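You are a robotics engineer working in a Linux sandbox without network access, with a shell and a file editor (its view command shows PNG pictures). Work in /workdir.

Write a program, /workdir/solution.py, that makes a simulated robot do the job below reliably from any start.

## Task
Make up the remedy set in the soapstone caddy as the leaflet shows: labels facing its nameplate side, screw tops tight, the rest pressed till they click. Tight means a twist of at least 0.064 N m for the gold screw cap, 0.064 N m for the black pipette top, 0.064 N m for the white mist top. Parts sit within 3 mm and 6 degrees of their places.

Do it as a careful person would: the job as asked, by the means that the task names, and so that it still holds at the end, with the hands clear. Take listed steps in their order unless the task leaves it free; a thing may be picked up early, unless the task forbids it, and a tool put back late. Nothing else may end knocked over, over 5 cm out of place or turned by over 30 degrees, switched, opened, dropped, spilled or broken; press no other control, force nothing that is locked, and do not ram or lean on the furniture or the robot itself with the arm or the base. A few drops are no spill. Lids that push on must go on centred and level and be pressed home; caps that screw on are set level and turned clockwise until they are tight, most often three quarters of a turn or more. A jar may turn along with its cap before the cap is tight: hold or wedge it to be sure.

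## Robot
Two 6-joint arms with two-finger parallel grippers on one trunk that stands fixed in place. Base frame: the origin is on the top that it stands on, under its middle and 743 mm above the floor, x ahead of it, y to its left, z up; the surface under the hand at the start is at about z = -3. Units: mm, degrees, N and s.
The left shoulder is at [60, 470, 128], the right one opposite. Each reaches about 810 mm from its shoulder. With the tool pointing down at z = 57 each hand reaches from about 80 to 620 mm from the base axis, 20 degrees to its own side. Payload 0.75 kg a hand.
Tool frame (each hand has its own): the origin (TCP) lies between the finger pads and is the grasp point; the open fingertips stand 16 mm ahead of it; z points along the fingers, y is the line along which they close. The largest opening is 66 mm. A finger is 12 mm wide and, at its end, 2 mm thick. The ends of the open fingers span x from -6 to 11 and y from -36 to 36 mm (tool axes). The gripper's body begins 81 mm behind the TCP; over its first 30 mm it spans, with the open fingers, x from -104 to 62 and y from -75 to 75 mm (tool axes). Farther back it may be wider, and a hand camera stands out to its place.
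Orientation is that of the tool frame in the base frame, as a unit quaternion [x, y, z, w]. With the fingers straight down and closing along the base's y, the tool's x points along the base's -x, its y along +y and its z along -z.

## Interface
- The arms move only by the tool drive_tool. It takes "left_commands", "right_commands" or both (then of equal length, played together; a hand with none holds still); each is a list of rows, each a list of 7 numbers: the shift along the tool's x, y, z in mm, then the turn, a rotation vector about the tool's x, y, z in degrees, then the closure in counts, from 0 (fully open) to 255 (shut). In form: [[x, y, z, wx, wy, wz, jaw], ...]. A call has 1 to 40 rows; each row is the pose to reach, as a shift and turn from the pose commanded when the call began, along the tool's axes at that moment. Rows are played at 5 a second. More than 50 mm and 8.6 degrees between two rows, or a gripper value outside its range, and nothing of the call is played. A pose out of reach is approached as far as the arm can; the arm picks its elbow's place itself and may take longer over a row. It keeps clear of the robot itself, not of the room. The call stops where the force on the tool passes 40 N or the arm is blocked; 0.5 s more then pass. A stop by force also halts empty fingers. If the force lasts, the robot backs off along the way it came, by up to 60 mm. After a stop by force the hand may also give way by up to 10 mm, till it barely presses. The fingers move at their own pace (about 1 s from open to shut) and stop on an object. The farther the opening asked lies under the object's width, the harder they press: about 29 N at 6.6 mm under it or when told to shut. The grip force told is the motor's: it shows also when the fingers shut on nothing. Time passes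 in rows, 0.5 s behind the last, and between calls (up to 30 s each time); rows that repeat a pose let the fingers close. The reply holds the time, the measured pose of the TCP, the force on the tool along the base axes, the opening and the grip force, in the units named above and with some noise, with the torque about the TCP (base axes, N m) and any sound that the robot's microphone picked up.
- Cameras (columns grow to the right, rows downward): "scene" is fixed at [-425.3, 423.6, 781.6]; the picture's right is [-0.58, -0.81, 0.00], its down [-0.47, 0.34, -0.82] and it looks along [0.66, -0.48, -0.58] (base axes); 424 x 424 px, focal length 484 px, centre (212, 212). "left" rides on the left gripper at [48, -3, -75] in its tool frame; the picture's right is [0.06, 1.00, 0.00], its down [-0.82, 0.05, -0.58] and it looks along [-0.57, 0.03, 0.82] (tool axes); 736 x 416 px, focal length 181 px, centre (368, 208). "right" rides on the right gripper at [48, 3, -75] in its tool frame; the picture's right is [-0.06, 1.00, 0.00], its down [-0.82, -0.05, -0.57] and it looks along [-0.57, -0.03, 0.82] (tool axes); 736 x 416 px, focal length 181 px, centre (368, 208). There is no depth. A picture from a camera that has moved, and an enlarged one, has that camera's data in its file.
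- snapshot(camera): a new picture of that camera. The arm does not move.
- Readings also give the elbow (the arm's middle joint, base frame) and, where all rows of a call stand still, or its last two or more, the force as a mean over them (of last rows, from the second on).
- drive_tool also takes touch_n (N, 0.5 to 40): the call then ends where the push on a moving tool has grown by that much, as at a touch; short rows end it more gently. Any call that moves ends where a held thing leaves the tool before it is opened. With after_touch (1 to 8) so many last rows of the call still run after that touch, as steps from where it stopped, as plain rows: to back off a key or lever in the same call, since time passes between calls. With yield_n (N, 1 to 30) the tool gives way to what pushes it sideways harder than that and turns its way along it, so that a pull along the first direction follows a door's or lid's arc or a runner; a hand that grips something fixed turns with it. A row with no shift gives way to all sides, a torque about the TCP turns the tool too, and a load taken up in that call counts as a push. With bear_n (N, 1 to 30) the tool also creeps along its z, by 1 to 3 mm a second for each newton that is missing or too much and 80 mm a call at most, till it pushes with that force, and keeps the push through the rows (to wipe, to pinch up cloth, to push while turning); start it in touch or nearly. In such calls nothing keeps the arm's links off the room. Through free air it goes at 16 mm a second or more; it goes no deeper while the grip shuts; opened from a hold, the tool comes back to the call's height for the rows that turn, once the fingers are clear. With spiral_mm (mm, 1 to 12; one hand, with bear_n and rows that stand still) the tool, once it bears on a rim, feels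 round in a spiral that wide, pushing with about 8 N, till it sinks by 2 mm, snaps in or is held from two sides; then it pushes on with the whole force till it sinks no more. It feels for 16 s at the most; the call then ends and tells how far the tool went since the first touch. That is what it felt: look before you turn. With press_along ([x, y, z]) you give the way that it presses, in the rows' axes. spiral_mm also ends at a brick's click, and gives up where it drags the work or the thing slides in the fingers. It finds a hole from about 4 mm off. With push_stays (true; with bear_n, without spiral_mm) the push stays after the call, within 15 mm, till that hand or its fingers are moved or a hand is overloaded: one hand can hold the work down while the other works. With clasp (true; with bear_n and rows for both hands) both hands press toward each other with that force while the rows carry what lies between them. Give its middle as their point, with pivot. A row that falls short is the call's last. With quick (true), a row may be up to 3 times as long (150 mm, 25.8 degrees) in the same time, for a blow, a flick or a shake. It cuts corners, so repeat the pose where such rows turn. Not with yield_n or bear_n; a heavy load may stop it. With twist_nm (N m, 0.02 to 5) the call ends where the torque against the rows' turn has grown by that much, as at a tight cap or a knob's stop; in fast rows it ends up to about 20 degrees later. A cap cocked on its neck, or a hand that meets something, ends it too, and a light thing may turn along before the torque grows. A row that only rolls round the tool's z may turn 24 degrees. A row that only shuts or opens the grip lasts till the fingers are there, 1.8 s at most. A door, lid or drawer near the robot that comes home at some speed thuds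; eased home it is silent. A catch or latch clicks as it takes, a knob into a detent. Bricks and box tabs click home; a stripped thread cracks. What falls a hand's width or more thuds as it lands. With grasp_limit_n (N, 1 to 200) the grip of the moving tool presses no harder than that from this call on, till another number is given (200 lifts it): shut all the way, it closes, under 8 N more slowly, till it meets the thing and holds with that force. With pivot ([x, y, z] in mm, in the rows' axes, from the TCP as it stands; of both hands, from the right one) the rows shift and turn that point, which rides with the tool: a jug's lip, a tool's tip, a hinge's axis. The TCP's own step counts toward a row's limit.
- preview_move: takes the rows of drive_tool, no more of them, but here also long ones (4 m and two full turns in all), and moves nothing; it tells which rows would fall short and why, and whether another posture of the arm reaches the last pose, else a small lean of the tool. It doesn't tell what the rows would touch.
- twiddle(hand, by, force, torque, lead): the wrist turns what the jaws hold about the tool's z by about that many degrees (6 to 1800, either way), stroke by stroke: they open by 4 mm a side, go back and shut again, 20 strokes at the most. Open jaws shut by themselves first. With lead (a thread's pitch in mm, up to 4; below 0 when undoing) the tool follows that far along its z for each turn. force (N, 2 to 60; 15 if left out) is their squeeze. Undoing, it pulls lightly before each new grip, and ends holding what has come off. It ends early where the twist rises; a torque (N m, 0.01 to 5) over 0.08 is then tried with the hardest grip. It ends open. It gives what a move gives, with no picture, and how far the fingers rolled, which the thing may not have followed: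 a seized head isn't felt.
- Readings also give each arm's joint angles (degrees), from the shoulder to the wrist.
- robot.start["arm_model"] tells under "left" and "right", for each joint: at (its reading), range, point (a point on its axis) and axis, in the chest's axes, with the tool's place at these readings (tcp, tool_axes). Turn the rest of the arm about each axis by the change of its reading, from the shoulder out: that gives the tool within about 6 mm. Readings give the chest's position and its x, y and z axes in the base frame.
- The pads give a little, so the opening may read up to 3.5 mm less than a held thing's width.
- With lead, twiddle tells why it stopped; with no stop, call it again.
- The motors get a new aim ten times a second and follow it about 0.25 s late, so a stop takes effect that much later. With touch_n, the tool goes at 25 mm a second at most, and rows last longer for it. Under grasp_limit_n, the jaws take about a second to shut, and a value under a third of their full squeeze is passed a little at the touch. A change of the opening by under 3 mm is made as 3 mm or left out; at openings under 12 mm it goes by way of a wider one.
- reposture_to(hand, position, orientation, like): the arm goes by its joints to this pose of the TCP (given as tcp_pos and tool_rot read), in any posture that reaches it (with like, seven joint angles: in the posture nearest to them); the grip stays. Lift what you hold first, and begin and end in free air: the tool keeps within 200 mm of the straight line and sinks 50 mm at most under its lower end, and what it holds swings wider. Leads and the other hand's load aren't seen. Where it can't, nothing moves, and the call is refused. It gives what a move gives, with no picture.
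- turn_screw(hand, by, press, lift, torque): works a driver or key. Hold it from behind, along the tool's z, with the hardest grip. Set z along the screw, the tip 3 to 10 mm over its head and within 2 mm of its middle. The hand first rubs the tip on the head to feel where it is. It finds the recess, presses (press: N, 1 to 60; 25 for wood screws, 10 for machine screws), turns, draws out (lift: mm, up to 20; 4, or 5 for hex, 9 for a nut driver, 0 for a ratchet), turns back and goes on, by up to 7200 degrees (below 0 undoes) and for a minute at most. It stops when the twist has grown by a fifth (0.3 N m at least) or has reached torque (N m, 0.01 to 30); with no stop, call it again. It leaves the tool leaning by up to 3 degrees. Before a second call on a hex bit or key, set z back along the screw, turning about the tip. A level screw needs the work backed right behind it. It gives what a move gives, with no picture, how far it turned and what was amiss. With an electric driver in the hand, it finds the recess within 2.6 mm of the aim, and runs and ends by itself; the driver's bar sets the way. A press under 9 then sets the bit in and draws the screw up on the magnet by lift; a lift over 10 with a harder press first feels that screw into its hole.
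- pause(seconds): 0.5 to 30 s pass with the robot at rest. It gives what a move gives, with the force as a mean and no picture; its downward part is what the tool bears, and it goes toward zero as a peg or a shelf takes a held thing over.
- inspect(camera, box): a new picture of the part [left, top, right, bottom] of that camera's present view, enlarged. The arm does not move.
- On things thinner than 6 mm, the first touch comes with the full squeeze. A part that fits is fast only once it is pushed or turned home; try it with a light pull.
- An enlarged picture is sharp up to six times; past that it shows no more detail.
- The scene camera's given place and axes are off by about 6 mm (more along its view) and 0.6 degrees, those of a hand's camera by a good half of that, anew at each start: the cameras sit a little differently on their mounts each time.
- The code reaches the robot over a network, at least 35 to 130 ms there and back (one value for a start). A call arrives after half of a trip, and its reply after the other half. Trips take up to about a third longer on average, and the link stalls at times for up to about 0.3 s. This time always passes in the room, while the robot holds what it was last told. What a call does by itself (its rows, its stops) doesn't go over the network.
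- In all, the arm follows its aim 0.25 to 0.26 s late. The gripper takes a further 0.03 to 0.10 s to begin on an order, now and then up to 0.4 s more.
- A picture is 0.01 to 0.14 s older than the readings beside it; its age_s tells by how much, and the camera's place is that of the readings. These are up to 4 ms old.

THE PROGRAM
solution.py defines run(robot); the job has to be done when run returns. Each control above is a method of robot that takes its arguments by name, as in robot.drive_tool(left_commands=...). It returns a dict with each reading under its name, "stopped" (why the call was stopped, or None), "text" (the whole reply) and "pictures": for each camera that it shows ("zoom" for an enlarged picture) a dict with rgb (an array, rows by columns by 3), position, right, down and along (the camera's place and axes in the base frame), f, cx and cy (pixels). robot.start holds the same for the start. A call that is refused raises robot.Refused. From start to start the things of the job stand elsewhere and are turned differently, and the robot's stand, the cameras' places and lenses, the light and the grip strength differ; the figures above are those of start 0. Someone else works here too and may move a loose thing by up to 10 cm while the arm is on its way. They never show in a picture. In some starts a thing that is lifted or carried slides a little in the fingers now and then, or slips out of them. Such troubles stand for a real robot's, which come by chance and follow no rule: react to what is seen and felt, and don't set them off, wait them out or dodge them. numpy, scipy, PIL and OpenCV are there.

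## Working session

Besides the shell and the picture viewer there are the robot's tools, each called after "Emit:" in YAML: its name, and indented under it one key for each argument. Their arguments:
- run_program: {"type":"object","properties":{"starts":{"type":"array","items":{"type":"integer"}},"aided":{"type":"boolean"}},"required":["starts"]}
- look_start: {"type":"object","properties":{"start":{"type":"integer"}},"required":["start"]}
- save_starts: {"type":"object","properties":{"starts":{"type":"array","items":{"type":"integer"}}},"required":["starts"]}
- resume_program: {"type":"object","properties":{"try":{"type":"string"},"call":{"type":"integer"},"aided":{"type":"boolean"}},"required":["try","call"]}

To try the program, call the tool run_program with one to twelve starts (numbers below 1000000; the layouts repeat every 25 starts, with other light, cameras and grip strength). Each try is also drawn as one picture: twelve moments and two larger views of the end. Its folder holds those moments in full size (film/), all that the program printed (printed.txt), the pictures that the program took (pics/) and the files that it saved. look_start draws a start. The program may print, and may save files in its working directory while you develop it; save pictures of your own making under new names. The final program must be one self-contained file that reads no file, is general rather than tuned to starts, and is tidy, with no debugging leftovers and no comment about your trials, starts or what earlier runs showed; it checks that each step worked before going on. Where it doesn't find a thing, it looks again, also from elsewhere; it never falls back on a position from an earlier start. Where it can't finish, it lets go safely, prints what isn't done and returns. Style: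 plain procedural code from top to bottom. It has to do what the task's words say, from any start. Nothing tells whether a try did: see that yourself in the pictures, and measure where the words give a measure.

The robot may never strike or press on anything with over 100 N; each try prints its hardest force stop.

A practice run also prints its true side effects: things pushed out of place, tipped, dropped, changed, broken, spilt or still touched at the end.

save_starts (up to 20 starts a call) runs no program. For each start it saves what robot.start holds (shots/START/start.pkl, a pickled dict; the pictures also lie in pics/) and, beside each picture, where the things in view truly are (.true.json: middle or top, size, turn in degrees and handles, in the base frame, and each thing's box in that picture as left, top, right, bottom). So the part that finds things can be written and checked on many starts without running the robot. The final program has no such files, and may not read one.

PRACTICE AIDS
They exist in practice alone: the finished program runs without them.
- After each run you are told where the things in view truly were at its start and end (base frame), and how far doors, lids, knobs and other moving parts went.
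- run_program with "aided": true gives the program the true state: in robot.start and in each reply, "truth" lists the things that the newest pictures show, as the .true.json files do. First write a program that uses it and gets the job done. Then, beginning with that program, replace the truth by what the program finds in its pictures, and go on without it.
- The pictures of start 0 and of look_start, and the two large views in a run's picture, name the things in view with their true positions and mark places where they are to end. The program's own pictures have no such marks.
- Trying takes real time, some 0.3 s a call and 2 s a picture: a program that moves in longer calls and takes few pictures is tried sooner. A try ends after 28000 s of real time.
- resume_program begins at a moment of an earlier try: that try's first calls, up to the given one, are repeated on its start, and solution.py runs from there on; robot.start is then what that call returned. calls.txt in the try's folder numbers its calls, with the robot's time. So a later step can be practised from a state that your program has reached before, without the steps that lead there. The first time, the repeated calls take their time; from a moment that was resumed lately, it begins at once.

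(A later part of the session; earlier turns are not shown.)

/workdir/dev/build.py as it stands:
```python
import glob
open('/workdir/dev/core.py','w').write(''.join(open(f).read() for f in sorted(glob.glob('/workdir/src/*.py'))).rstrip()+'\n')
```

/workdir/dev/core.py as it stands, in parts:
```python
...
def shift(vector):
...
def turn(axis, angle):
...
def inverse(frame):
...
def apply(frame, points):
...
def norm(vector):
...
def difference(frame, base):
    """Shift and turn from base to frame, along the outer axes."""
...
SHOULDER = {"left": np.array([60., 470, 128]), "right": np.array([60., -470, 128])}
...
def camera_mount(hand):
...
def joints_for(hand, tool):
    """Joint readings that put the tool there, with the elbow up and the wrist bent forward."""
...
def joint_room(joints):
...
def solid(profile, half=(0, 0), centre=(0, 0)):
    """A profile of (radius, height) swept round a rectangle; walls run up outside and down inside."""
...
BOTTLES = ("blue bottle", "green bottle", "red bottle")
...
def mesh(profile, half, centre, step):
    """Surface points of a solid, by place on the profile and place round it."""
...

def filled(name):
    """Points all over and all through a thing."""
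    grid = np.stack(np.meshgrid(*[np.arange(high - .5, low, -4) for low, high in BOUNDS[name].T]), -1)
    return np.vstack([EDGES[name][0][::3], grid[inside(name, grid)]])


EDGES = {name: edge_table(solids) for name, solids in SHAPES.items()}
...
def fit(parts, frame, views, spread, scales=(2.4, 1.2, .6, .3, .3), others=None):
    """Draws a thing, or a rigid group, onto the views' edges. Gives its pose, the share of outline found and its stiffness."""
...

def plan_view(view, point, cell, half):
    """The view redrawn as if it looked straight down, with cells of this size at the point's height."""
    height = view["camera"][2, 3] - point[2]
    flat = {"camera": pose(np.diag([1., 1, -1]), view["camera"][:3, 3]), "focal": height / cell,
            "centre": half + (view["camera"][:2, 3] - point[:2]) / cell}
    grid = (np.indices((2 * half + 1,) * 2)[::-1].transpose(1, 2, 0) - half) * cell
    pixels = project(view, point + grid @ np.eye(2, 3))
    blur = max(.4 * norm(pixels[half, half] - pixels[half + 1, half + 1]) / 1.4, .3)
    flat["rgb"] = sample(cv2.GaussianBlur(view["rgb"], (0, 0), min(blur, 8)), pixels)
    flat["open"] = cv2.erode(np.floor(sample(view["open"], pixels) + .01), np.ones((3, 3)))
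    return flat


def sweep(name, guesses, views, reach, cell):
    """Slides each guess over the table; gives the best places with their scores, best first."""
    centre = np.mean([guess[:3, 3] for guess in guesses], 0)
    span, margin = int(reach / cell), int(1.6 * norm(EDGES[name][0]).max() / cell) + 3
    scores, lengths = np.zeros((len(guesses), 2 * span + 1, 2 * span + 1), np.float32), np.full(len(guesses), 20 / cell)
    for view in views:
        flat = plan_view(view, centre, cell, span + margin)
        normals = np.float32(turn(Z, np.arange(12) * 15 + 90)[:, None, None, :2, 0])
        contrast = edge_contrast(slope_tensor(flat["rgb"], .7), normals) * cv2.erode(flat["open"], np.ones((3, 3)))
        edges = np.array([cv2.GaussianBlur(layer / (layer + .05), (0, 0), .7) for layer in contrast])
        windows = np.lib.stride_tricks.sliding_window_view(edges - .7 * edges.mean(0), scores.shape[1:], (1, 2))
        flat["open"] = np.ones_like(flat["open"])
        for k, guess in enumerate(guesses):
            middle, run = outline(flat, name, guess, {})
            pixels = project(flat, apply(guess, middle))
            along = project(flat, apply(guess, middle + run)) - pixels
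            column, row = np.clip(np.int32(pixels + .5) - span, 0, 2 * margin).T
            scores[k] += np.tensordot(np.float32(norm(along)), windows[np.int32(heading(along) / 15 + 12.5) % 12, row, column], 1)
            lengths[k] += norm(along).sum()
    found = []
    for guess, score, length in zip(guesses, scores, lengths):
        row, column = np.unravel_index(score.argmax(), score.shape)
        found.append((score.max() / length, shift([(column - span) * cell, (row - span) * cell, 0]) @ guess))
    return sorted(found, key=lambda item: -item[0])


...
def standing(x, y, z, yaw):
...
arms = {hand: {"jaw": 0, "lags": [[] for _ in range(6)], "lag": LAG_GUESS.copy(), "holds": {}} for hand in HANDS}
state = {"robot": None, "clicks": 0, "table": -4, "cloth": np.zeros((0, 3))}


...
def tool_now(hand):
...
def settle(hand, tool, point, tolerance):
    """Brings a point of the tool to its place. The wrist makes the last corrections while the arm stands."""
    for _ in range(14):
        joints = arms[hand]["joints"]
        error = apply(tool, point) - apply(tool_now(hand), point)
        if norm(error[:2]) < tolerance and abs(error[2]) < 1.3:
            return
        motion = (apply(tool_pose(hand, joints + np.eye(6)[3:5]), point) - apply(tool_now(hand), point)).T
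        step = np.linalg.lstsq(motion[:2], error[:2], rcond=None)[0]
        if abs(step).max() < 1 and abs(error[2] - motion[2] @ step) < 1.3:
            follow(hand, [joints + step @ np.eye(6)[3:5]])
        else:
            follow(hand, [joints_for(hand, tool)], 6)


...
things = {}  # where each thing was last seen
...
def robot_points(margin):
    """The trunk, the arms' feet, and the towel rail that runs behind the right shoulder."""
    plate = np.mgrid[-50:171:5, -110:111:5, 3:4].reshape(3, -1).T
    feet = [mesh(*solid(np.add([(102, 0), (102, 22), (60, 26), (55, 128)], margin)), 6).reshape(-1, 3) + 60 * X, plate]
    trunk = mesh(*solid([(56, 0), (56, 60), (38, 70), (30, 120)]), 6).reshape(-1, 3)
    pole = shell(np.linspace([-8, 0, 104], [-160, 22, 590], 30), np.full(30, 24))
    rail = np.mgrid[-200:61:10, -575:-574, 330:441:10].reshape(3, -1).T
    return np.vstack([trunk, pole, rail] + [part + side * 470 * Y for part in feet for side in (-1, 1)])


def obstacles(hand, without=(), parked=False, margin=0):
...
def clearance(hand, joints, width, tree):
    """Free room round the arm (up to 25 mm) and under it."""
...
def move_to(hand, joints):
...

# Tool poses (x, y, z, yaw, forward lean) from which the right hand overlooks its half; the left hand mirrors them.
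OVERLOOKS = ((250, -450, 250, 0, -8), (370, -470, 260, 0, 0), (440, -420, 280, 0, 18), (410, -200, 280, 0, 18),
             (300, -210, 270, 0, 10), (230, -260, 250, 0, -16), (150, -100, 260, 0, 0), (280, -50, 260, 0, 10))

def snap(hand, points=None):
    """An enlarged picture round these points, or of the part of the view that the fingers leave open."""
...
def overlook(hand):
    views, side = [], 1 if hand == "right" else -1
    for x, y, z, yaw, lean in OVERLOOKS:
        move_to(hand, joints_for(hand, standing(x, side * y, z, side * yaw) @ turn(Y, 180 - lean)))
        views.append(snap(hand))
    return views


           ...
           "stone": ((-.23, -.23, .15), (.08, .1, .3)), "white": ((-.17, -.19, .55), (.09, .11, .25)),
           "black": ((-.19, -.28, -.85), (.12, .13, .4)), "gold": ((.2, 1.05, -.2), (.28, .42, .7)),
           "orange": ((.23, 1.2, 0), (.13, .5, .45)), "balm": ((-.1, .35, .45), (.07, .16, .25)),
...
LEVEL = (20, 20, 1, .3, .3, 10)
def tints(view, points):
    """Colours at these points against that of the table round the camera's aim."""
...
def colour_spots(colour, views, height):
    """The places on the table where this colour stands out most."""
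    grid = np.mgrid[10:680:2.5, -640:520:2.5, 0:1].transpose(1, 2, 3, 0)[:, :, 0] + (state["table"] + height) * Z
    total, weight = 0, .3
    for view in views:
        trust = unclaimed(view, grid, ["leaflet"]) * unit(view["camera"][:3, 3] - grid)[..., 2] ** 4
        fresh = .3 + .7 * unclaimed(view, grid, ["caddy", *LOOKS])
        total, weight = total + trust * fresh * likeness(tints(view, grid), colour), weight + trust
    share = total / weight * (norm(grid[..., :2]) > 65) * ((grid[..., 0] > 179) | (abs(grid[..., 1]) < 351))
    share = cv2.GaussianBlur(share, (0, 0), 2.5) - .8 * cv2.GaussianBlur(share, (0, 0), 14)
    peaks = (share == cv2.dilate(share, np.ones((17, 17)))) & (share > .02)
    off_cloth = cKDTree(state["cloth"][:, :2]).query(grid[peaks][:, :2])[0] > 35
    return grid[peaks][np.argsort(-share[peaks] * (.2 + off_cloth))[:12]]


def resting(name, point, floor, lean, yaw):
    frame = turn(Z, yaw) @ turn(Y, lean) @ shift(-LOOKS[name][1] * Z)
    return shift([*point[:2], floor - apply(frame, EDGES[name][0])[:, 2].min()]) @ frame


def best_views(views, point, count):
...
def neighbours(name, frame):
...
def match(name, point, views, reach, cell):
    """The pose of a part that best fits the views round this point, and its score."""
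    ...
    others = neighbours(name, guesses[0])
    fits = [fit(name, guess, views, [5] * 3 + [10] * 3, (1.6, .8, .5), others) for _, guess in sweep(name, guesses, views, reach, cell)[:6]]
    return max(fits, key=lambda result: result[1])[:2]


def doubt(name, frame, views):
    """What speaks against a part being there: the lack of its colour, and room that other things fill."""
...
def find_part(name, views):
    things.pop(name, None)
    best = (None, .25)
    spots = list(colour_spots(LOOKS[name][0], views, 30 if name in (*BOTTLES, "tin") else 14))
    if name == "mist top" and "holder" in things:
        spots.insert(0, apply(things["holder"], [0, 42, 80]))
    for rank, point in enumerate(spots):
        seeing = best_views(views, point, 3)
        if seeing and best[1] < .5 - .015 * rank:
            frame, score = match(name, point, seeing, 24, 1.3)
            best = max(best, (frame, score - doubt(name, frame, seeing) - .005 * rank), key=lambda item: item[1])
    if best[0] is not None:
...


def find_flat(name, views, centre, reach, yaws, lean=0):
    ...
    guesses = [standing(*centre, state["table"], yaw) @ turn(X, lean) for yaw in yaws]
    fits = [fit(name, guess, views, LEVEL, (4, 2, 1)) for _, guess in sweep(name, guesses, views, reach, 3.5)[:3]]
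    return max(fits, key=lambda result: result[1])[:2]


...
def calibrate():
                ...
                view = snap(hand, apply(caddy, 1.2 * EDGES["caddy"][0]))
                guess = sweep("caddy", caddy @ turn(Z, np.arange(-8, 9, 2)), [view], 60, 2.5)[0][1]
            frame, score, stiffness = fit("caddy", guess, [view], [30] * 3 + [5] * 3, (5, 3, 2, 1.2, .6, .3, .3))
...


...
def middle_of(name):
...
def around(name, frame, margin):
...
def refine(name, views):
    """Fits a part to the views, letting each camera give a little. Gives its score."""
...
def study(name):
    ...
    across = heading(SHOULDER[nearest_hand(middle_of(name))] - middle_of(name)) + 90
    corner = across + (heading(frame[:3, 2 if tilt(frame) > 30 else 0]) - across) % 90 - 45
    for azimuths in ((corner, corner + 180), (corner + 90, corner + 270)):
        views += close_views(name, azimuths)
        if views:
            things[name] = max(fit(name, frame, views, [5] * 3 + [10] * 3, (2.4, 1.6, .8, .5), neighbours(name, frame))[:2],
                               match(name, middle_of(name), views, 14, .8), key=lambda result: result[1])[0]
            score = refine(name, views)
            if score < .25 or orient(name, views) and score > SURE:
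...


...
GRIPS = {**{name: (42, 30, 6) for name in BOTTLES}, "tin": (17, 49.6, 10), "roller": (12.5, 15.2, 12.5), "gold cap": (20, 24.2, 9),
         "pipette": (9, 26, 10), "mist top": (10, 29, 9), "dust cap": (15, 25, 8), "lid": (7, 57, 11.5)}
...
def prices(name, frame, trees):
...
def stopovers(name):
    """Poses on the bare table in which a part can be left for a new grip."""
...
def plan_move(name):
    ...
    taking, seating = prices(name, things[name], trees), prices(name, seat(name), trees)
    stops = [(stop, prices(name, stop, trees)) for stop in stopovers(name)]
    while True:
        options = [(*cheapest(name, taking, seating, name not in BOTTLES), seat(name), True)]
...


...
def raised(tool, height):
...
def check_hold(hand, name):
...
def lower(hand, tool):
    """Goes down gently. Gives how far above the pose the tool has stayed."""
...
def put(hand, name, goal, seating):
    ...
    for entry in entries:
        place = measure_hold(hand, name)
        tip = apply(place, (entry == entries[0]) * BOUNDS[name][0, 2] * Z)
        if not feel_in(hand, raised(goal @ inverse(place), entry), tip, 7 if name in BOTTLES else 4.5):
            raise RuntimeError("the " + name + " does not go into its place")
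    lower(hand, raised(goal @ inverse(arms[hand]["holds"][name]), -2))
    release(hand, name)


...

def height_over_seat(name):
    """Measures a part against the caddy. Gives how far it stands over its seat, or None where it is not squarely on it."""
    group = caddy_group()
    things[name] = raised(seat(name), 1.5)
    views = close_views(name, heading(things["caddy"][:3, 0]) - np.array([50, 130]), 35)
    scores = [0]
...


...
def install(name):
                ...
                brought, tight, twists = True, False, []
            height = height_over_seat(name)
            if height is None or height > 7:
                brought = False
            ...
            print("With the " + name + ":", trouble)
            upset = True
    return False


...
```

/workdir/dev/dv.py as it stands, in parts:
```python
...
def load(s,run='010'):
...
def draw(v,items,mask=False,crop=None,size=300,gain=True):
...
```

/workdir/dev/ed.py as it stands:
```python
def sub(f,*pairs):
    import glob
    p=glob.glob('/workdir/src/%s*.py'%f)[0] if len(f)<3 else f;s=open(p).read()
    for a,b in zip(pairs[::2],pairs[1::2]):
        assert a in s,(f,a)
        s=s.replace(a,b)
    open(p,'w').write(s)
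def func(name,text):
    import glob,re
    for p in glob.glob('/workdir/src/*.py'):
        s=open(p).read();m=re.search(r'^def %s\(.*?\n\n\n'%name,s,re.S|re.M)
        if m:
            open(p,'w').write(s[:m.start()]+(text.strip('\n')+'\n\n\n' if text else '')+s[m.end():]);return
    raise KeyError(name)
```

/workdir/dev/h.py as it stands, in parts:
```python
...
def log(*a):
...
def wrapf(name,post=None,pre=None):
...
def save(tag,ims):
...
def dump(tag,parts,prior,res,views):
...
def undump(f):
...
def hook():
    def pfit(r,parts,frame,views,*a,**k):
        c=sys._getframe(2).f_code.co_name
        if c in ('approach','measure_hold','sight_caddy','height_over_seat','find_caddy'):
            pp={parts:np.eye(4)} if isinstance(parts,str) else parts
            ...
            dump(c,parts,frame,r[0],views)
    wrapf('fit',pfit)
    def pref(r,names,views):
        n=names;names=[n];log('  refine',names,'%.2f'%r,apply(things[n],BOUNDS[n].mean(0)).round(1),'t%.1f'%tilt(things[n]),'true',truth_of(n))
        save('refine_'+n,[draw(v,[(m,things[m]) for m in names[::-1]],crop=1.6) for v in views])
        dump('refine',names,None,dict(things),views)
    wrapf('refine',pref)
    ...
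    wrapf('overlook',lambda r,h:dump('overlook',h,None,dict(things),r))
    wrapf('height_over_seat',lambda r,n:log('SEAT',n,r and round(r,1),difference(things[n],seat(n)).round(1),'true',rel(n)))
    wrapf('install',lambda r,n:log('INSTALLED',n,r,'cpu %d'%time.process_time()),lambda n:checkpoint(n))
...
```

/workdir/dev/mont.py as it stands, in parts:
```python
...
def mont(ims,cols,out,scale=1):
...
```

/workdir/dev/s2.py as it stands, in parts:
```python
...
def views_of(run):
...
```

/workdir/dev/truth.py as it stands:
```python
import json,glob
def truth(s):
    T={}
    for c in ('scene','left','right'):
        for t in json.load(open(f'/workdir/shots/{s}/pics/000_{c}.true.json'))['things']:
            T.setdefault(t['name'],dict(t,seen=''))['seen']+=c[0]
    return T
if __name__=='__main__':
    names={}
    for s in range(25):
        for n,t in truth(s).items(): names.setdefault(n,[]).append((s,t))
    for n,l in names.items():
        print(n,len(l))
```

```bash
cd /workdir/dev; cat > holds2.py <<'EOF'
import sys,glob,re,numpy as np,collections
S=collections.defaultdict(list)
for d in sorted(sum([glob.glob('/workdir/runs/%s_start*'%r) for r in sys.argv[1:]],[])):
    L=open(d+'/log.txt').read().split('\n');name=None
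    for i,l in enumerate(L):
        m=re.match(r'\d+ CHECKPOINT (.*)',l)
        if m: name=m[1]
        f=lambda x:float(re.findall(r'-?\d+\.\d*',x)[0]);at=d[-12:-9]+d[-3:]+':'+l.split(' ')[0]
        if 'measure_hold' in l and 'measure_hold' in L[i+1] and l.split()[0]==L[i+1].split()[0]: S['hold',name].append((max(f(l),f(L[i+1])),at))
        if 'fit approach' in l: S['approach',name].append((f(l),at))
        if 'fit sight' in l: S['sight',''].append((f(l),at))
        if ' SEAT ' in l: S['seat',name].append((f(L[i-1]),at))
        if ' plan ' in l: S['study',name].append((f([x for x in L[:i] if 'refine' in x][-1]),at))
for k in sorted(S):
    v=sorted(S[k]);print(*k,len(v),'med',v[len(v)//2][0],' '.join('%.2f@%s'%x for x in v[:3]))
EOF
python3 holds2.py 036 037 034
```

```text
approach blue bottle 24 med 0.68 0.64@036100:138 0.64@036103:138 0.65@034106:138
approach dust cap 40 med 0.64 0.50@037118:1066 0.54@037120:1240 0.55@036100:1010
approach gold cap 71 med 0.69 0.56@036114:666 0.60@036112:493 0.60@037118:501
approach green bottle 27 med 0.63 0.52@036110:179 0.52@037118:234 0.58@037113:180
approach lid 43 med 0.68 0.57@034106:1270 0.57@036100:1076 0.58@036112:1090
approach mist top 66 med 0.53 0.35@036105:870 0.44@034106:1131 0.44@036105:799
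approach pipette 70 med 0.53 0.43@037113:774 0.44@034106:883 0.44@037123:615
approach red bottle 39 med 0.6 0.51@036114:376 0.52@036114:311 0.54@036109:232
approach roller 50 med 0.59 0.45@036103:350 0.48@037118:437 0.49@036100:368
approach tin 43 med 0.66 0.01@037113:337 0.01@037117:305 0.01@037139:310
hold blue bottle 22 med 0.57 0.47@036109:148 0.49@037115:148 0.49@037124:183
hold dust cap 42 med 0.68 0.57@036112:1015 0.57@037120:1252 0.57@037123:952
hold gold cap 44 med 0.76 0.64@037123:424 0.65@034106:687 0.65@037122:487
hold green bottle 22 med 0.52 0.46@036108:197 0.46@037120:192 0.47@036109:193
hold lid 22 med 0.65 0.31@037119:2017 0.53@037118:1153 0.57@034106:1283
hold mist top 44 med 0.51 0.44@037115:827 0.44@037119:764 0.44@037120:1073
hold pipette 46 med 0.59 0.24@037117:701 0.29@037117:696 0.43@036100:654
hold red bottle 24 med 0.55 0.22@037120:288 0.33@034106:425 0.46@036114:321
hold roller 22 med 0.65 0.60@036100:391 0.61@036107:352 0.61@036121:395
hold tin 22 med 0.68 0.57@037118:398 0.58@037123:317 0.61@034106:492
seat blue bottle 22 med 0.56 0.50@037117:175 0.52@036110:165 0.53@034106:169
seat dust cap 40 med 0.63 0.51@034106:1258 0.52@037117:1232 0.53@037118:1129
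seat gold cap 66 med 0.63 0.55@037117:617 0.57@036103:533 0.57@037117:548
seat green bottle 22 med 0.56 0.47@036114:244 0.48@036103:217 0.50@036112:254
seat lid 43 med 0.67 0.60@037118:1188 0.60@037123:1090 0.61@034106:1310
seat mist top 66 med 0.54 0.43@034106:1128 0.45@034106:1057 0.47@034106:1180
seat pipette 66 med 0.54 0.50@034106:1007 0.50@036112:685 0.50@037113:771
seat red bottle 22 med 0.6 0.52@036112:295 0.53@034106:439 0.54@037118:349
seat roller 44 med 0.57 0.50@037117:448 0.51@037120:686 0.52@036103:378
seat tin 22 med 0.67 0.58@037117:378 0.61@036112:359 0.61@037118:425
sight  222 med 0.58 0.39@036121:204 0.44@037120:510 0.46@037120:285
study blue bottle 24 med 0.63 0.59@036100:135 0.59@037120:135 0.60@036103:135
study dust cap 21 med 0.69 0.62@037124:981 0.63@036112:1002 0.63@037118:1063
study gold cap 27 med 0.67 0.58@034106:674 0.60@034111:663 0.60@037117:509
study green bottle 27 med 0.6 0.49@034111:288 0.54@037124:223 0.56@036110:176
study lid 22 med 0.75 0.65@037119:1991 0.69@036100:1072 0.69@036110:1014
study mist top 22 med 0.59 0.53@037117:997 0.55@037118:861 0.56@036112:819
study pipette 26 med 0.57 0.49@036105:584 0.49@037120:865 0.49@037120:886
study red bottle 39 med 0.63 0.53@034106:287 0.53@036103:255 0.55@036114:308
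study roller 28 med 0.58 0.51@037120:632 0.53@037120:611 0.56@034106:528
study tin 43 med 0.66 0.50@037117:351 0.54@036109:301 0.58@037113:383
```

```bash
cd /workdir; cat dev/s2.py; for r in 113 117 139; do grep "refine \['tin" runs/037_start$r/log.txt | cut -c1-120; done; awk '$1>=1985 && $1<=2045' runs/037_start119/log.txt | cut -c1-130 | grep -v height_over; for d in runs/036_* runs/037_*; do awk -v d=$d '$1>130 && $2=="find"{print substr(d,6), $0}' $d/log.txt | head -3; done
```

```text
from q2 import *
from truth import truth
def views_of(run):
    restore(run,min(int(f.split('_')[-1][:-4]) for f in glob.glob(f'/workdir/runs/{run}/ck_*.pkl')))
    fs=sorted(glob.glob(f'/workdir/runs/{run}/d/*overlook.pkl'))[:2];return undump(fs[0])[3]+undump(fs[1])[3]
if __name__=='__main__':
  for run in sys.argv[1:]:
    run=os.path.basename(run);V=views_of(run);T={NAMES.get(n,n):t for n,t in truth(int(run.split('start')[1])%25).items()}
    for n in LOOKS: things.pop(n,None)
    S=[];om=core.match
    def m(n,p,*a): r=om(n,p,*a);S.append((n,p,(*r,doubt(n,r[0],a[0]))));return r
    core.match=m;o=[]
    for n in LOOKS:
        core.find_part(n,V)
        if n not in T: o.append((n,n in things and things[n][:2,3].round().tolist()));continue
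        e=norm(apply(things[n],BOUNDS[n].mean(0))[:2]-T[n]['centre'][:2]) if n in things else 999
        if e>22: o.append('%s MISS true %s '%(n,T[n]['centre'])+str([(p[:2].round().tolist(),round(float(r[1]),2),round(float(r[2]),2)) for k,p,r in S if k==n]))
    core.match=om;print(run,len(S),' '.join('%s %d-%d'%(k[:3],100*r[1],100*r[2]) for k,p,r in S if k in things and r[0] is things[k] and r[1]-r[2]<.5),o,flush=True)
    ck=min(glob.glob(f'/workdir/runs/{run}/ck_*.pkl'),key=lambda f:int(f.split('_')[-1][:-4]));d=pickle.load(open(ck,'rb'));d[4]['cloth']=find_cloth(V[:8]);d[1].update(things);pickle.dump(d,open(ck,'wb'))
310   refine ['tin'] 0.61 [326.2 190.   18.1] t0.6 true ([321.0, 188.0, 18.0], -92.0, 0)
331   refine ['tin'] 0.65 [139.6  15.8   8.6] t0.7 true ([134.0, 16.0, 10.0], -28.0, 0)
360   refine ['tin'] 0.04 [148.2  18.4  37.4] t6.6 true ([107.0, -59.0, 10.0], -28.0, 0)
382   refine ['tin'] 0.58 [113.  -58.9   8.5] t0.6 true ([107.0, -59.0, 10.0], -28.0, 0)
277   refine ['tin'] 0.62 [281.3 214.1  11.9] t0.2 true ([287.0, 213.0, 12.0], -95.0, 0)
299   refine ['tin'] 0.64 [140.3  29.2   3.1] t0.2 true ([145.0, 29.0, 4.0], -30.0, 0)
328   refine ['tin'] 0.04 [132.1  24.   29.4] t2.4 true ([95.0, -54.0, 4.0], -32.0, 0)
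350   refine ['tin'] 0.50 [ 90.6 -54.    3.6] t0.3 true ([95.0, -54.0, 4.0], -32.0, 0)
282   refine ['tin'] 0.69 [336.6 163.4  20.6] t0.7 true ([335.0, 162.0, 18.0], -90.0, 0)
305   refine ['tin'] 0.71 [139.9 -29.8  10.8] t0.4 true ([137.0, -29.0, 10.0], -21.0, 0)
331   refine ['tin'] 0.04 [129.6 -39.   41.4] t9.7 true ([103.0, -101.0, 10.0], -22.0, 0)
351   refine ['tin'] 0.62 [ 106.3 -101.5   10.1] t0.3 true ([103.0, -101.0, 10.0], -22.0, 0)
1990   refine ['lid'] 0.65 [  56.6 -338.    -0.2] t0.5 true ([56.0, -339.0, -1.0], -110.0, 0)
1991 plan lid right direct [ 260. -179.   37.] leans 25.0 25.0
1994   fit approach 0.68 [-0.3 -0.1  0.7  0.  -0.   0. ]
2009   settle [-0.82  0.61 -0.45] [ 0.  -2.2  3.9]
2010   jaw 0 55.9 30.5 [  54.3 -330.5   10.5] t154.5
2014   fit sight_caddy 0.56 [0.3 0.2 0.4 0.2 0.1 0. ]
2017   fit measure_hold 0.18 [-0.6 -0.3 -0.4 -0.   0.1 -0. ]
2017   fit measure_hold 0.31 [ -3.7   0.3  -0.3  -0.  -22.1  -0. ]
2029   settle [-0.28 -0.21 -1.21] [ 0.2 -0.2  0.1]
2030   lower [-1.4 -0.2  0.4  0.6 -0.2  0.2] [2.8, 1.6, 5.4]
2031   lower [-0.5  0.   1.9  0.4 -0.  -0.2] [-5.9, -5.6, 8.6]
2032   jaw 66 65.9 0.1 [ 267.9 -185.9   49.9] t132.5
2041 SEAT lid 1.4 [ 0.3 -0.2  1.4 -0.3 -0.8  1.5] true (array([92.1, -1.2, 34. ]), -133.0, 0)
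2044   fit approach 0.69 [-0.4  0.4  0.6  0.   0.  -0. ]
036_start109 639   find pipette [ 299.8 -297.    31. ] t94.0
036_start114 274   find red bottle [238.8 307.6  13.1] t89.1
037_start113 372   find tin [112.9 -59.2  -4.2] t1.6
037_start117 340   find tin [ 90.4 -53.6  -8.8] t1.0
037_start119 950   find dust cap [463.6 102.9   9.2] t88.4
037_start119 1008   find dust cap None
037_start119 1072   find dust cap [383.6 109.3   2.6] t78.4
037_start139 343   find tin [ 106.1 -102.1   -1.2] t0.6
```

```bash
cd /workdir/dev; cat > /tmp/t3.py <<'EOF'
import sys; sys.path.insert(0,'/workdir/dev')
from q1 import *
ims=[]
for run,n in (('037_start117',696),('037_start119',2017),('037_start120',288),('034_start106',425),('036_start114',321),('036_start108',347)):
    name,place,res,V=undump(f'/workdir/runs/{run}/d/{n:04d}_measure_hold.pkl')
    R=[]
    for s in (0,6,12):
        for a in (-20,0,20):
            g=shift((s+GRIPS[name][2])*Z)@turn(Y,a)@shift(-GRIPS[name][2]*Z)@place
            r=fit(name,g,V,[3,.5,3,1,6,1],(2.4,1.2,.6,.3,.2));R.append((r[1],s,a,r[0]))
    R.sort(key=lambda r:-r[0]);print(run,name,[(round(r[0],2),r[1],r[2]) for r in R[:4]],difference(R[0][3],place).round(1))
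    ims.append(draw(V[0],[(name,R[0][3])],crop=1.5))
mont(ims,6,'/workdir/v/a.jpg',.8)
EOF
python3 /tmp/t3.py
```

```text
037_start117 pipette [(np.float64(0.3), 6, -20), (np.float64(0.29), 0, 0), (np.float64(0.27), 0, -20), (np.float64(0.21), 12, -20)] [ -5.7   0.2   7.9   0.2 -30.2  -0.3]
037_start119 lid [(np.float64(0.55), 0, -20), (np.float64(0.38), 6, -20), (np.float64(0.35), 6, 0), (np.float64(0.33), 12, -20)] [ -2.7   0.3  -1.5  -1.5 -27.5  -1.4]
037_start120 red bottle [(np.float64(0.37), 12, -20), (np.float64(0.32), 6, -20), (np.float64(0.26), 6, 20), (np.float64(0.23), 0, 20)] [ -5.1   0.   13.8  -0.3 -13.2   0.3]
034_start106 red bottle [(np.float64(0.53), 12, 0), (np.float64(0.52), 6, 0), (np.float64(0.36), 6, -20), (np.float64(0.35), 0, -20)] [ 0.1 -0.2  7.4  0.2  0.5 -0.4]
036_start114 red bottle [(np.float64(0.54), 6, 0), (np.float64(0.47), 12, 0), (np.float64(0.45), 0, 0), (np.float64(0.41), 0, 20)] [ 1.5 -0.1  2.9 -0.2  3.8  0.2]
036_start108 tin [(np.float64(0.68), 0, -20), (np.float64(0.68), 6, -20), (np.float64(0.67), 6, 0), (np.float64(0.67), 0, 0)] [-0.4  0.2  4.4 -0.1  1.5 -0. ]
```

View /workdir/v/a.jpg

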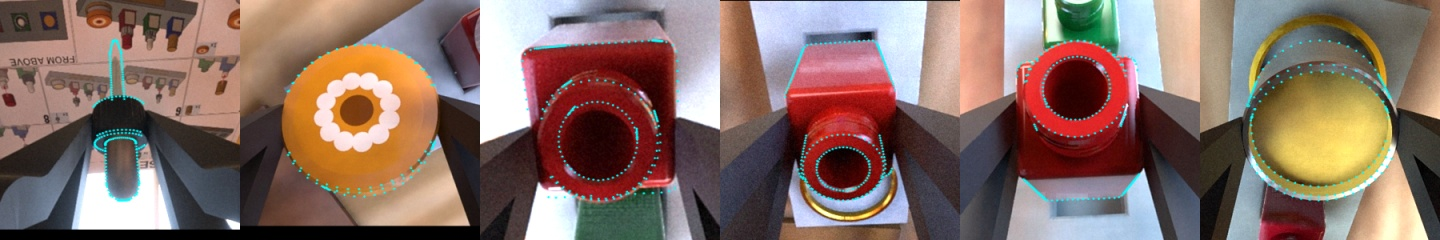

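```bash
cd /workdir/dev; cat > /tmp/t3.py <<'EOF'
import sys; sys.path.insert(0,'/workdir/dev')
from q1 import *
ims=[]
for run,n in (('037_start117',696),('037_start120',288)):
    name,place,res,V=undump(f'/workdir/runs/{run}/d/{n:04d}_measure_hold.pkl')
    R=[];t=time.time()
    for s in (-4,0,4,8,12,16):
      for x in (-8,-4,0,4,8):
        for a in (-30,-15,0,15,30):
            g=shift((s+GRIPS[name][2])*Z+x*X)@turn(Y,a)@shift(-GRIPS[name][2]*Z)@place
            r=fit(name,g,V,[3,.5,3,1,6,1],(2.4,1.2,.6,.3,.2));R.append((float(r[1]),s,x,a,r[0]))
    R.sort(key=lambda r:-r[0]);print(run,name,[(round(r[0],2),*r[1:4]) for r in R[:8]],difference(R[0][4],place).round(1),place[:3,2],(time.time()-t)/len(R))
    ims+=[draw(V[0],[(name,R[0][4])],crop=1.3),draw(V[0],[(name,place)],crop=1.3)]
mont(ims,6,'/workdir/v/a.jpg',1)
EOF
python3 /tmp/t3.py
```

```text
037_start117 pipette [(0.46, 12, -8, -30), (0.45, 4, -4, -30), (0.45, 12, -4, -30), (0.45, 8, -4, -30), (0.45, 8, -8, -30), (0.45, 4, -8, -30), (0.45, 0, -8, -30), (0.45, 16, -8, -30)] [ -7.9   0.1   8.4   0.5 -41.5  -0.4] [-0.91 -0.   -0.42] 0.011702901522318522
037_start120 red bottle [(0.42, 4, 8, 0), (0.42, 12, 8, 0), (0.42, 8, 8, 0), (0.42, 12, 4, 0), (0.41, 16, 8, 0), (0.41, 16, 4, 0), (0.4, -4, 8, -15), (0.39, 8, 4, -15)] [ 2.1 -0.  17.9 -0.5 -4.9 -0.2] [-0. -0. -1.] 0.00845030943552653
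```

View /workdir/v/a.jpg

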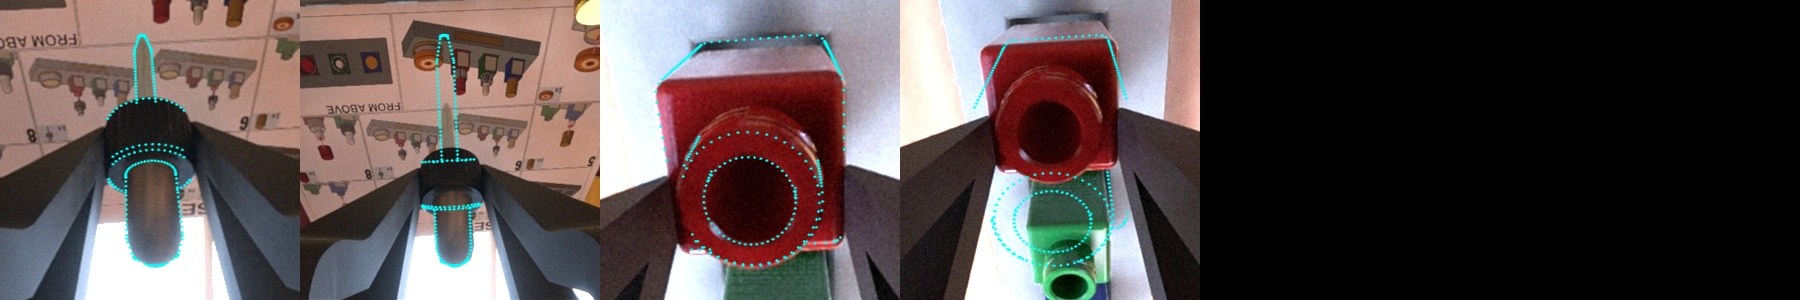

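```bash
cd /workdir/dev; cp -r ../src /tmp/src_037; cat > /tmp/e3.py <<'EOF'
import sys; sys.path.insert(0,'/workdir/dev')
from ed import *
sub('e_','state = {"robot": None, "clicks": 0, "table": -4, "cloth": np.zeros((0, 3))}\n',
'''state = {"robot": None, "clicks": 0, "setbacks": 0, "table": -4, "cloth": np.zeros((0, 3))}
dice = np.random.default_rng(0)


def scatter(*shape):
    """Random numbers that grow to within 1 of zero with the setbacks at a step, so that no attempt merely repeats the last."""
    return dice.uniform(-1, 1, shape) * np.clip((state["setbacks"] - 1) / 2, 0, 1)
''')
sub('f_','''    plate = np.mgrid[-50:171:5, -110:111:5, 3:4].reshape(3, -1).T
    feet = [mesh(*solid(np.add([(102, 0), (102, 22), (60, 26), (55, 128)], margin)), 6).reshape(-1, 3) + 60 * X, plate]
''','''    foot = mesh(*solid(np.add([(102, 0), (102, 22), (60, 26), (55, 128)], margin)), 6).reshape(-1, 3)
''','''[trunk, pole, rail] + [part + side * 470 * Y for part in feet for side in (-1, 1)])''','''[trunk, pole, rail] + [foot + shoulder * [1, 1, 0] for shoulder in SHOULDER.values()])''')
sub('b_','''def filled(name):''','''def lowest(name, frame):
    return apply(frame, EDGES[name][0])[:, 2].min()


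def filled(name):''')
sub('g_','''# Tool poses (x, y, z, yaw, forward lean)''','''# Tool poses (x, y, z, forward lean)''',
'''OVERLOOKS = ((250, -450, 250, 0, -8), (370, -470, 260, 0, 0), (440, -420, 280, 0, 18), (410, -200, 280, 0, 18),
             (300, -210, 270, 0, 10), (230, -260, 250, 0, -16), (150, -100, 260, 0, 0), (280, -50, 260, 0, 10))''',
'''OVERLOOKS = ((250, -450, 250, -8), (370, -470, 260, 0), (440, -420, 280, 18), (410, -200, 280, 18),
             (300, -210, 270, 10), (230, -260, 250, -16), (150, -100, 260, 0), (280, -50, 260, 10))''',
'''    for x, y, z, yaw, lean in OVERLOOKS:
        move_to(hand, joints_for(hand, standing(x, side * y, z, side * yaw) @ turn(Y, 180 - lean)))''',
'''    for x, y, z, lean in OVERLOOKS:
        move_to(hand, joints_for(hand, shift([x, side * y, z]) @ turn(Y, 180 - lean) @ turn(Z, 45 * scatter())))''',
'''    share = total / weight * (norm(grid[..., :2]) > 65) * ((grid[..., 0] > 179) | (abs(grid[..., 1]) < 351))
''','''    from_foot = abs(abs(grid[..., :2]) - SHOULDER["left"][:2])
    share = total / weight * (norm(grid[..., :2]) > 65) * (from_foot.max(-1) > 119 if colour == "black" else norm(from_foot) > 105)
''','''floor - apply(frame, EDGES[name][0])[:, 2].min()]) @ frame''','''floor - lowest(name, frame)]) @ frame''',
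'''    for rank, point in enumerate(spots):
        seeing''','''    if name == "pipette":  # its black does not stand out on the corners of the foot's dark plate
        spots[2:2] = SHOULDER["right"] * [1, 1, 0] + [(105, 105, 10), (105, -105, 10)]
    for rank, point in enumerate(spots):
        seeing''')
sub('h_',"- across) % 90 - 45\n","- across) % 90 - 45 + 30 * scatter()\n")
sub('i_','''    stops = [(stop, prices(name, stop, trees)) for stop in stopovers(name)]
''','''    taking += 25 * scatter(*taking.shape)
    stops = [(stop, prices(name, stop, trees)) for stop in stopovers(name)]
''')
func('measure_hold','''
def sighted_hold(hand, name):
    """How the camera sees the part lie in the fingers, and the share of its outline found there."""
    place, pinch = arms[hand]["holds"][name], GRIPS[name][2] * Z
    view = snap(hand, around(name, tool_now(hand) @ place, 8))
    view["camera"] = camera_mount(hand)
    stayed = fit(name, place, [view], [.3, .3, .3, .3, .6, .3], (.8, .5, .3, .2))[:2]
    slides = np.mgrid[-6:7:6, 0:19:6, -45:46:15].reshape(3, -1).T if stayed[1] < .43 else [(0, 0, 0)]
    guesses = [shift(pinch + x * X + z * Z) @ turn(Y, swing) @ shift(-pinch) @ place for x, z, swing in slides]
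    slid = best_fit(fit(name, guess, [view], [3, .5, 3, 1, 6, 1], (2.4, 1.2, .6, .3, .2)) for guess in guesses)
    return slid if slid[1] > stayed[1] + .06 else stayed


def measure_hold(hand, name, goal):
    """Notes how the part lies in the fingers now, and checks that it can still be left at its goal."""
    check_hold(hand, name)
    arm, (place, score) = arms[hand], sighted_hold(hand, name)
    sunk = lowest(name, arm["origin"] @ arm["holds"].pop(name)) - lowest(name, arm["origin"] @ place)
    joints = joints_for(hand, goal @ inverse(place))
    room = min(*clearance(hand, joints, arm["width"], obstacles(hand)), joint_room(joints))
    arm["holds"][name], arm["origin"] = place, raised(arm["origin"], sunk)
    if score < max(.38 - .03 * state["setbacks"], .2) or room < -3:
        raise RuntimeError("the " + name + " has slid too far in the fingers")
    return place
''')
sub('c_','''def plan_view(''','''def best_fit(fits):
    return max(fits, key=lambda result: result[1])[:2]


def plan_view(''')
sub('g_','''    fits = [fit(name, guess, views, [5] * 3 + [10] * 3, (1.6, .8, .5), others) for _, guess in sweep(name, guesses, views, reach, cell)[:6]]
    return max(fits, key=lambda result: result[1])[:2]
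''','''    return best_fit(fit(name, guess, views, [5] * 3 + [10] * 3, (1.6, .8, .5), others)
                    for guess in sweep(name, guesses, views, reach, cell)[:6])
''','''    fits = [fit(name, guess, views, LEVEL, (4, 2, 1)) for _, guess in sweep(name, guesses, views, reach, 3.5)[:3]]
    return max(fits, key=lambda result: result[1])[:2]
''','''    return best_fit(fit(name, guess, views, LEVEL, (4, 2, 1)) for guess in sweep(name, guesses, views, reach, 3.5)[:3])
''','''best = max(best, (frame, score - doubt(name, frame, seeing) - .005 * rank), key=lambda item: item[1])''','''best = best_fit([best, (frame, score - doubt(name, frame, seeing) - .005 * rank)])''',
'[view], 60, 2.5)[0][1]','[view], 60, 2.5)[0]')
sub('c_','''gives the best places with their scores, best first''','''gives them at their best places, the best one first''','''    return sorted(found, key=lambda item: -item[0])''','''    return [guess for _, guess in sorted(found, key=lambda item: -item[0])]''')
sub('h_','''            things[name] = max(fit(name, frame, views, [5] * 3 + [10] * 3, (2.4, 1.6, .8, .5), neighbours(name, frame))[:2],
                               match(name, middle_of(name), views, 14, .8), key=lambda result: result[1])[0]
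''','''            things[name] = best_fit([fit(name, frame, views, [5] * 3 + [10] * 3, (2.4, 1.6, .8, .5), neighbours(name, frame)),
                                     match(name, middle_of(name), views, 14, .8)])[0]
''')
sub('j_','''        place = measure_hold(hand, name)
''','''        place = measure_hold(hand, name, goal)
''','''    lower(hand, raised(goal @ inverse(arms[hand]["holds"][name]), -2))
''','''    place = arms[hand]["holds"][name] if seating else measure_hold(hand, name, goal)
    lower(hand, raised(goal @ inverse(place), -2))
''')
sub('l_','''def height_over_seat(name):''','''def height_over_seat(name, sides):''','np.array([50, 130])','np.array(sides)',
'''    """Measures a part against the caddy. Gives how far it stands over its seat, or None where it is not squarely on it."""''',
'''    """Measures a part against the caddy from these sides. Gives its height over its seat, or None where it is not squarely on it."""''',
'''            height = height_over_seat(name)
''','''            height = height_over_seat(name, (50, 130))
            if height is None:
                height = height_over_seat(name, (20, 100))
''','''    for _ in range(14):
        try:
            if upset''','''    state["setbacks"] = 0
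    for _ in range(14):
        try:
            if upset''','''            upset = True
''','''            state["setbacks"] += 1
            upset = True
''')
sub('/workdir/dev/h.py',"lambda r,n:log('SEAT'","lambda r,n,*a:log('SEAT'","('approach','measure_hold','sight_caddy'","('approach','sight_caddy'",
"    wrapf('fit',pfit)\n","""    wrapf('fit',pfit)
    def ph(r,h,n):
        pl=arms[h]['holds'][n];v=LAST['view'];log('  hold',n,'%.2f'%r[1],difference(r[0],pl).round(1));save('hold',[draw(v,[(n,r[0])],crop=1.3)]);dump('measure_hold',n,pl,r[0],[v])
    wrapf('sighted_hold',ph);wrapf('snap',lambda r,*a:LAST.update(view=r))
""")
EOF
python3 /tmp/e3.py; python3 build.py; python3 fake.py ../runs/037_start117 ../runs/036_start100
cat > holds3.py <<'EOF'
from q1 import *
for d in sorted(sum([glob.glob('/workdir/runs/%s_start*/d/*measure_hold.pkl'%r) for r in sys.argv[1:]],[])):
    name,place,res,V=undump(d);core.snap=lambda *a:V[0];core.camera_mount=lambda h:V[0]['camera'];core.tool_now=lambda h:np.eye(4);arms['left']['holds']={name:place}
    st=fit(name, place, V, [.3, .3, .3, .3, .6, .3], (.8, .5, .3, .2))[1]
    if st<.43:
        r=core.sighted_hold('left',name);print(d[14:34],name,'%.2f %.2f'%(st,r[1]),difference(r[0],place).round(1))
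EOF
python3 holds3.py 034 036 037
```

```text
037_start117 |blue l0/0 |gree l9/10 |red  l25/24 |tin l~0/0 r0/0 |roll r~1/0 l40/50 |gold r29/59 |pipe r41/65 |mist r0/0 |dust r0/0 |lid r5/5
036_start100 |blue l0/0 |gree r5/4 |red  r0/0 |tin l~0/0 r0/0 |roll r~6/5 l34/54 |gold r24/65 |pipe r44/45 |mist r0/0 |dust r0/0 |lid r0/0
034_start106/d/0425_ red bottle 0.29 0.53 [ 0.1 -0.2  7.4  0.2  0.5 -0.4]
036_start100/d/0654_ pipette 0.41 0.41 [ 0.2  0.2 -0.2 -0.7  0.5  0.7]
036_start108/d/0272_ red bottle 0.39 0.70 [ 1.   0.2  3.7 -0.2 -2.1 -0. ]
036_start108/d/0347_ tin 0.29 0.69 [-0.4  0.2  4.4 -0.1  1.5 -0.1]
036_start110/d/0189_ green bottle 0.40 0.50 [-0.8 -0.1  0.4  0.2 -0.6 -0. ]
036_start114/d/0321_ red bottle 0.37 0.54 [ 1.6 -0.1  2.9 -0.2  3.8  0.2]
037_start117/d/0696_ pipette 0.16 0.45 [ -7.8   0.1   8.4   0.5 -41.4  -0.4]
037_start117/d/0701_ pipette 0.25 0.49 [ -9.2  -0.4   7.    0.5 -22.2  -0.3]
037_start118/d/0326_ red bottle 0.41 0.51 [ 0.2  0.2  2.2  0.2 -0.2  0.4]
037_start118/d/0707_ pipette 0.38 0.54 [-2.5  0.2  1.5  0.2 -0.2  0.5]
037_start119/d/0229_ red bottle 0.39 0.61 [-0.5 -0.5 -2.5  0.3 -0.3 -0.4]
037_start119/d/2017_ lid 0.17 0.56 [ -2.7   0.3  -1.5  -1.5 -27.5  -1.3]
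037_start120/d/0288_ red bottle 0.22 0.42 [ 2.1 -0.  18.  -0.6 -4.9 -0.3]
037_start120/d/0905_ pipette 0.28 0.50 [-0.3 -0.6  1.6  0.1 -3.9  0.2]
037_start120/d/1073_ mist top 0.42 0.42 [-0.3 -0.6  0.4 -0.1 -0.  -0. ]
037_start123/d/0243_ red bottle 0.37 0.50 [ 0.2  0.4  2.1  0.2  0.2 -0.2]
037_start123/d/0761_ mist top 0.42 0.42 [ 0.9  0.4  0.1  0.6 -0.1  0. ]
037_start124/d/0183_ blue bottle 0.27 0.57 [-0.  -0.2  4.3  0.   0.1  0.4]
037_start124/d/0236_ green bottle 0.21 0.52 [ 0.4 -0.2  5.5  0.1  1.1  0.1]
037_start124/d/0406_ roller 0.28 0.62 [ 2.8 -0.2  0.2  0.   1.6  0. ]
```

```bash
cd /workdir/dev; sed -i '$d' s2.py; (python3 s2.py ../runs/036_start* > /tmp/s2a.txt 2>&1 &) ; timeout 560 python3 s2.py ../runs/037_start* | cut -c1-400; sleep 10; cut -c1-400 /tmp/s2a.txt
```

```text
037_start113 22 dus 47-0 gol 45-0 mis 42-0 rol 46-0 []
037_start115 13  []
037_start117 18 gre 46-0 tin 49-2 mis 42-0 []
037_start118 28 red 44-0 mis 44-0 rol 32-0 []
037_start119 26 gol 42-0 mis 41-0 rol 38-0 []
037_start120 24 mis 39-0 rol 38-0 []
037_start122 27 gol 42-0 mis 42-0 rol 38-0 []
037_start123 19 red 49-0 mis 44-0 rol 43-0 []
037_start124 13 gol 48-0 mis 47-0 rol 46-0 []
037_start139 18 blu 45-0 mis 47-0 rol 43-0 []
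036_start100 27 blu 48-0 gre 46-0 tin 47-0 gol 46-0 pip 47-0 mis 44-0 rol 42-0 [('roller', [195.0, -461.0])]
036_start103 23 blu 44-0 gre 48-0 red 48-0 tin 41-0 gol 47-0 mis 48-0 rol 47-0 []
036_start105 24 tin 48-0 gol 46-0 mis 46-0 rol 35-0 []
036_start107 21 mis 40-0 rol 44-0 []
036_start108 17 gre 48-0 mis 45-0 rol 48-0 []
036_start109 35 blu 45-0 gre 42-0 red 48-0 tin 45-0 rol 46-0 ['pipette MISS true [301.0, -295.0, 31.0] [([385.0, -368.0], 0.24, 0.75), ([565.0, 68.0], 0.17, 0.3), ([165.0, -365.0], 0.17, 0.0), ([165.0, -575.0], 0.21, 0.0), ([490.0, 130.0], 0.24, 0.13), ([355.0, 10.0], 0.25, 0.45), ([640.0, -268.0], 0.31, 0.33), ([332.0, -48.0], 0.31, 0.46), ([310.0, -102.0], 0.28, 0.41), ([528.0, 92.0], 0.23, 0.26
036_start110 27 blu 49-0 red 48-0 dus 46-0 lid 47-0 tin 52-6 mis 41-0 rol 42-0 []
036_start112 28 gol 45-0 mis 37-0 rol 39-0 []
036_start114 30 gre 49-0 dus 48-0 gol 39-0 mis 40-0 rol 40-0 []
```

```bash
cd /workdir/dev; cat > /tmp/t4.py <<'EOF'
import sys; sys.path.insert(0,'/workdir/dev')
from s2 import *
ims=[]
for run in sorted(glob.glob('/workdir/runs/03[467]_start*')):
    run=os.path.basename(run);V=views_of(run);T={NAMES.get(n,n):t for n,t in truth(int(run.split('start')[1])%25).items()}
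    good={}
    for f in sorted(glob.glob(f'/workdir/runs/{run}/d/*refine.pkl')):
        d=pickle.load(open(f,'rb'));n=d[0][-1]
        if n not in good and (n not in T or norm(apply(d[2][n],BOUNDS[n].mean(0))[:2]-T[n]['centre'][:2])<14): good[n]=d[2][n]
    for n in LOOKS: things.pop(n,None)
    o=[]
    for n in LOOKS:
        if n not in good: continue
        sp=colour_spots(LOOKS[n][0],V,30 if n in (*BOTTLES,'tin') else 14);things[n]=good[n];e=norm((sp-middle_of(n))[:,:2])
        if n!='mist top' and (e.argmin()>1 or e.min()>20): o.append('%s rank %d e %d'%(n,e.argmin(),e.min()))
        if n=='pipette' and '109' in run:
            for v in best_views(V,middle_of(n),3): ims.append(draw(v,[(n,things[n])],crop=2));print(tints(v,middle_of(n)[None]))
    print(run,o)
mont(ims,3,'/workdir/v/a.jpg')
EOF
python3 /tmp/t4.py
```

```text
034_start106 ['lid rank 0 e 21']
034_start111 ['green bottle rank 0 e 21', 'lid rank 1 e 20']
036_start100 ['lid rank 1 e 24', 'roller rank 2 e 2']
036_start103 ['red bottle rank 2 e 18', 'lid rank 1 e 22']
036_start105 ['lid rank 1 e 22']
036_start107 ['lid rank 1 e 22']
036_start108 ['red bottle rank 1 e 26', 'lid rank 2 e 18']
[[-0.22 -0.43 -1.08]]
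[[-0.21 -0.48 -1.26]]
[[-0.23 -0.21 -0.11]]
036_start109 ['red bottle rank 2 e 23', 'lid rank 0 e 23', 'pipette rank 8 e 33']
036_start110 ['lid rank 1 e 22']
036_start112 ['lid rank 1 e 22']
036_start114 ['lid rank 0 e 23']
036_start121 ['green bottle rank 0 e 26', 'lid rank 1 e 20']
037_start113 ['green bottle rank 1 e 24', 'lid rank 1 e 21']
037_start115 ['lid rank 1 e 22']
037_start117 ['lid rank 0 e 21']
037_start118 ['lid rank 2 e 21']
037_start119 ['lid rank 0 e 22']
037_start120 ['lid rank 1 e 20']
037_start122 ['lid rank 1 e 21']
037_start123 ['lid rank 1 e 23']
037_start124 ['lid rank 0 e 20']
037_start139 ['lid rank 2 e 21']
```

View /workdir/v/a.jpg

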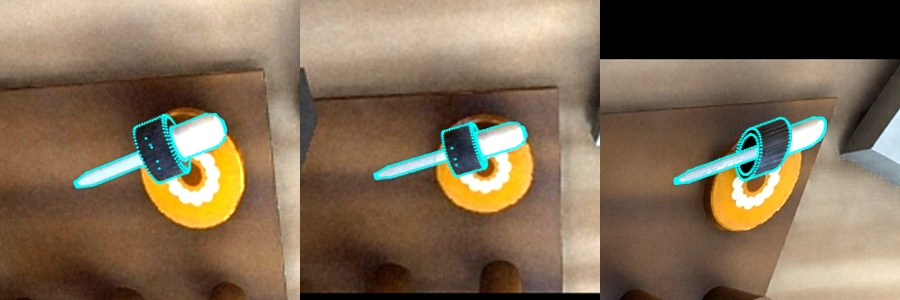

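```bash
cd /workdir/dev; python3 - <<'EOF'
from ed import *
sub('g_','"black": ((-.19, -.28, -.85), (.12, .13, .4))','"black": ((-.2, -.33, -.95), (.12, .16, .45))',
'match(name, point, seeing, 24, 1.3)','match(name, point, seeing, 30, 1.3)',
'30 if name in (*BOTTLES, "tin") else 14))','30 if name in (*BOTTLES, "tin") else 16 + 20 * abs(scatter())))')
EOF
python3 build.py; python3 /tmp/t4.py | grep -v "^[0-9a-z_]* \['lid[^,]*\]$"; (python3 s2.py ../runs/036_start* ../runs/034_start* > /tmp/s2a.txt 2>&1 &) ; timeout 480 python3 s2.py ../runs/037_start* ../runs/028_start* | cut -c1-300; sleep 10; cut -c1-300 /tmp/s2a.txt
```

```text
034_start111 ['green bottle rank 0 e 21', 'lid rank 1 e 20']
036_start100 ['lid rank 1 e 24', 'roller rank 2 e 2']
036_start103 ['red bottle rank 2 e 18', 'lid rank 1 e 22']
036_start108 ['red bottle rank 1 e 26', 'lid rank 2 e 18']
[[-0.22 -0.43 -1.08]]
[[-0.21 -0.48 -1.26]]
[[-0.23 -0.21 -0.11]]
036_start109 ['red bottle rank 2 e 23', 'lid rank 0 e 23', 'pipette rank 8 e 33']
036_start121 ['green bottle rank 0 e 26', 'lid rank 1 e 20']
037_start113 ['green bottle rank 1 e 24', 'lid rank 1 e 21']
Still running in the background as job /tmp/bash_jobs.1000/4d1e1eb4a6ef (pid 13987).
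```

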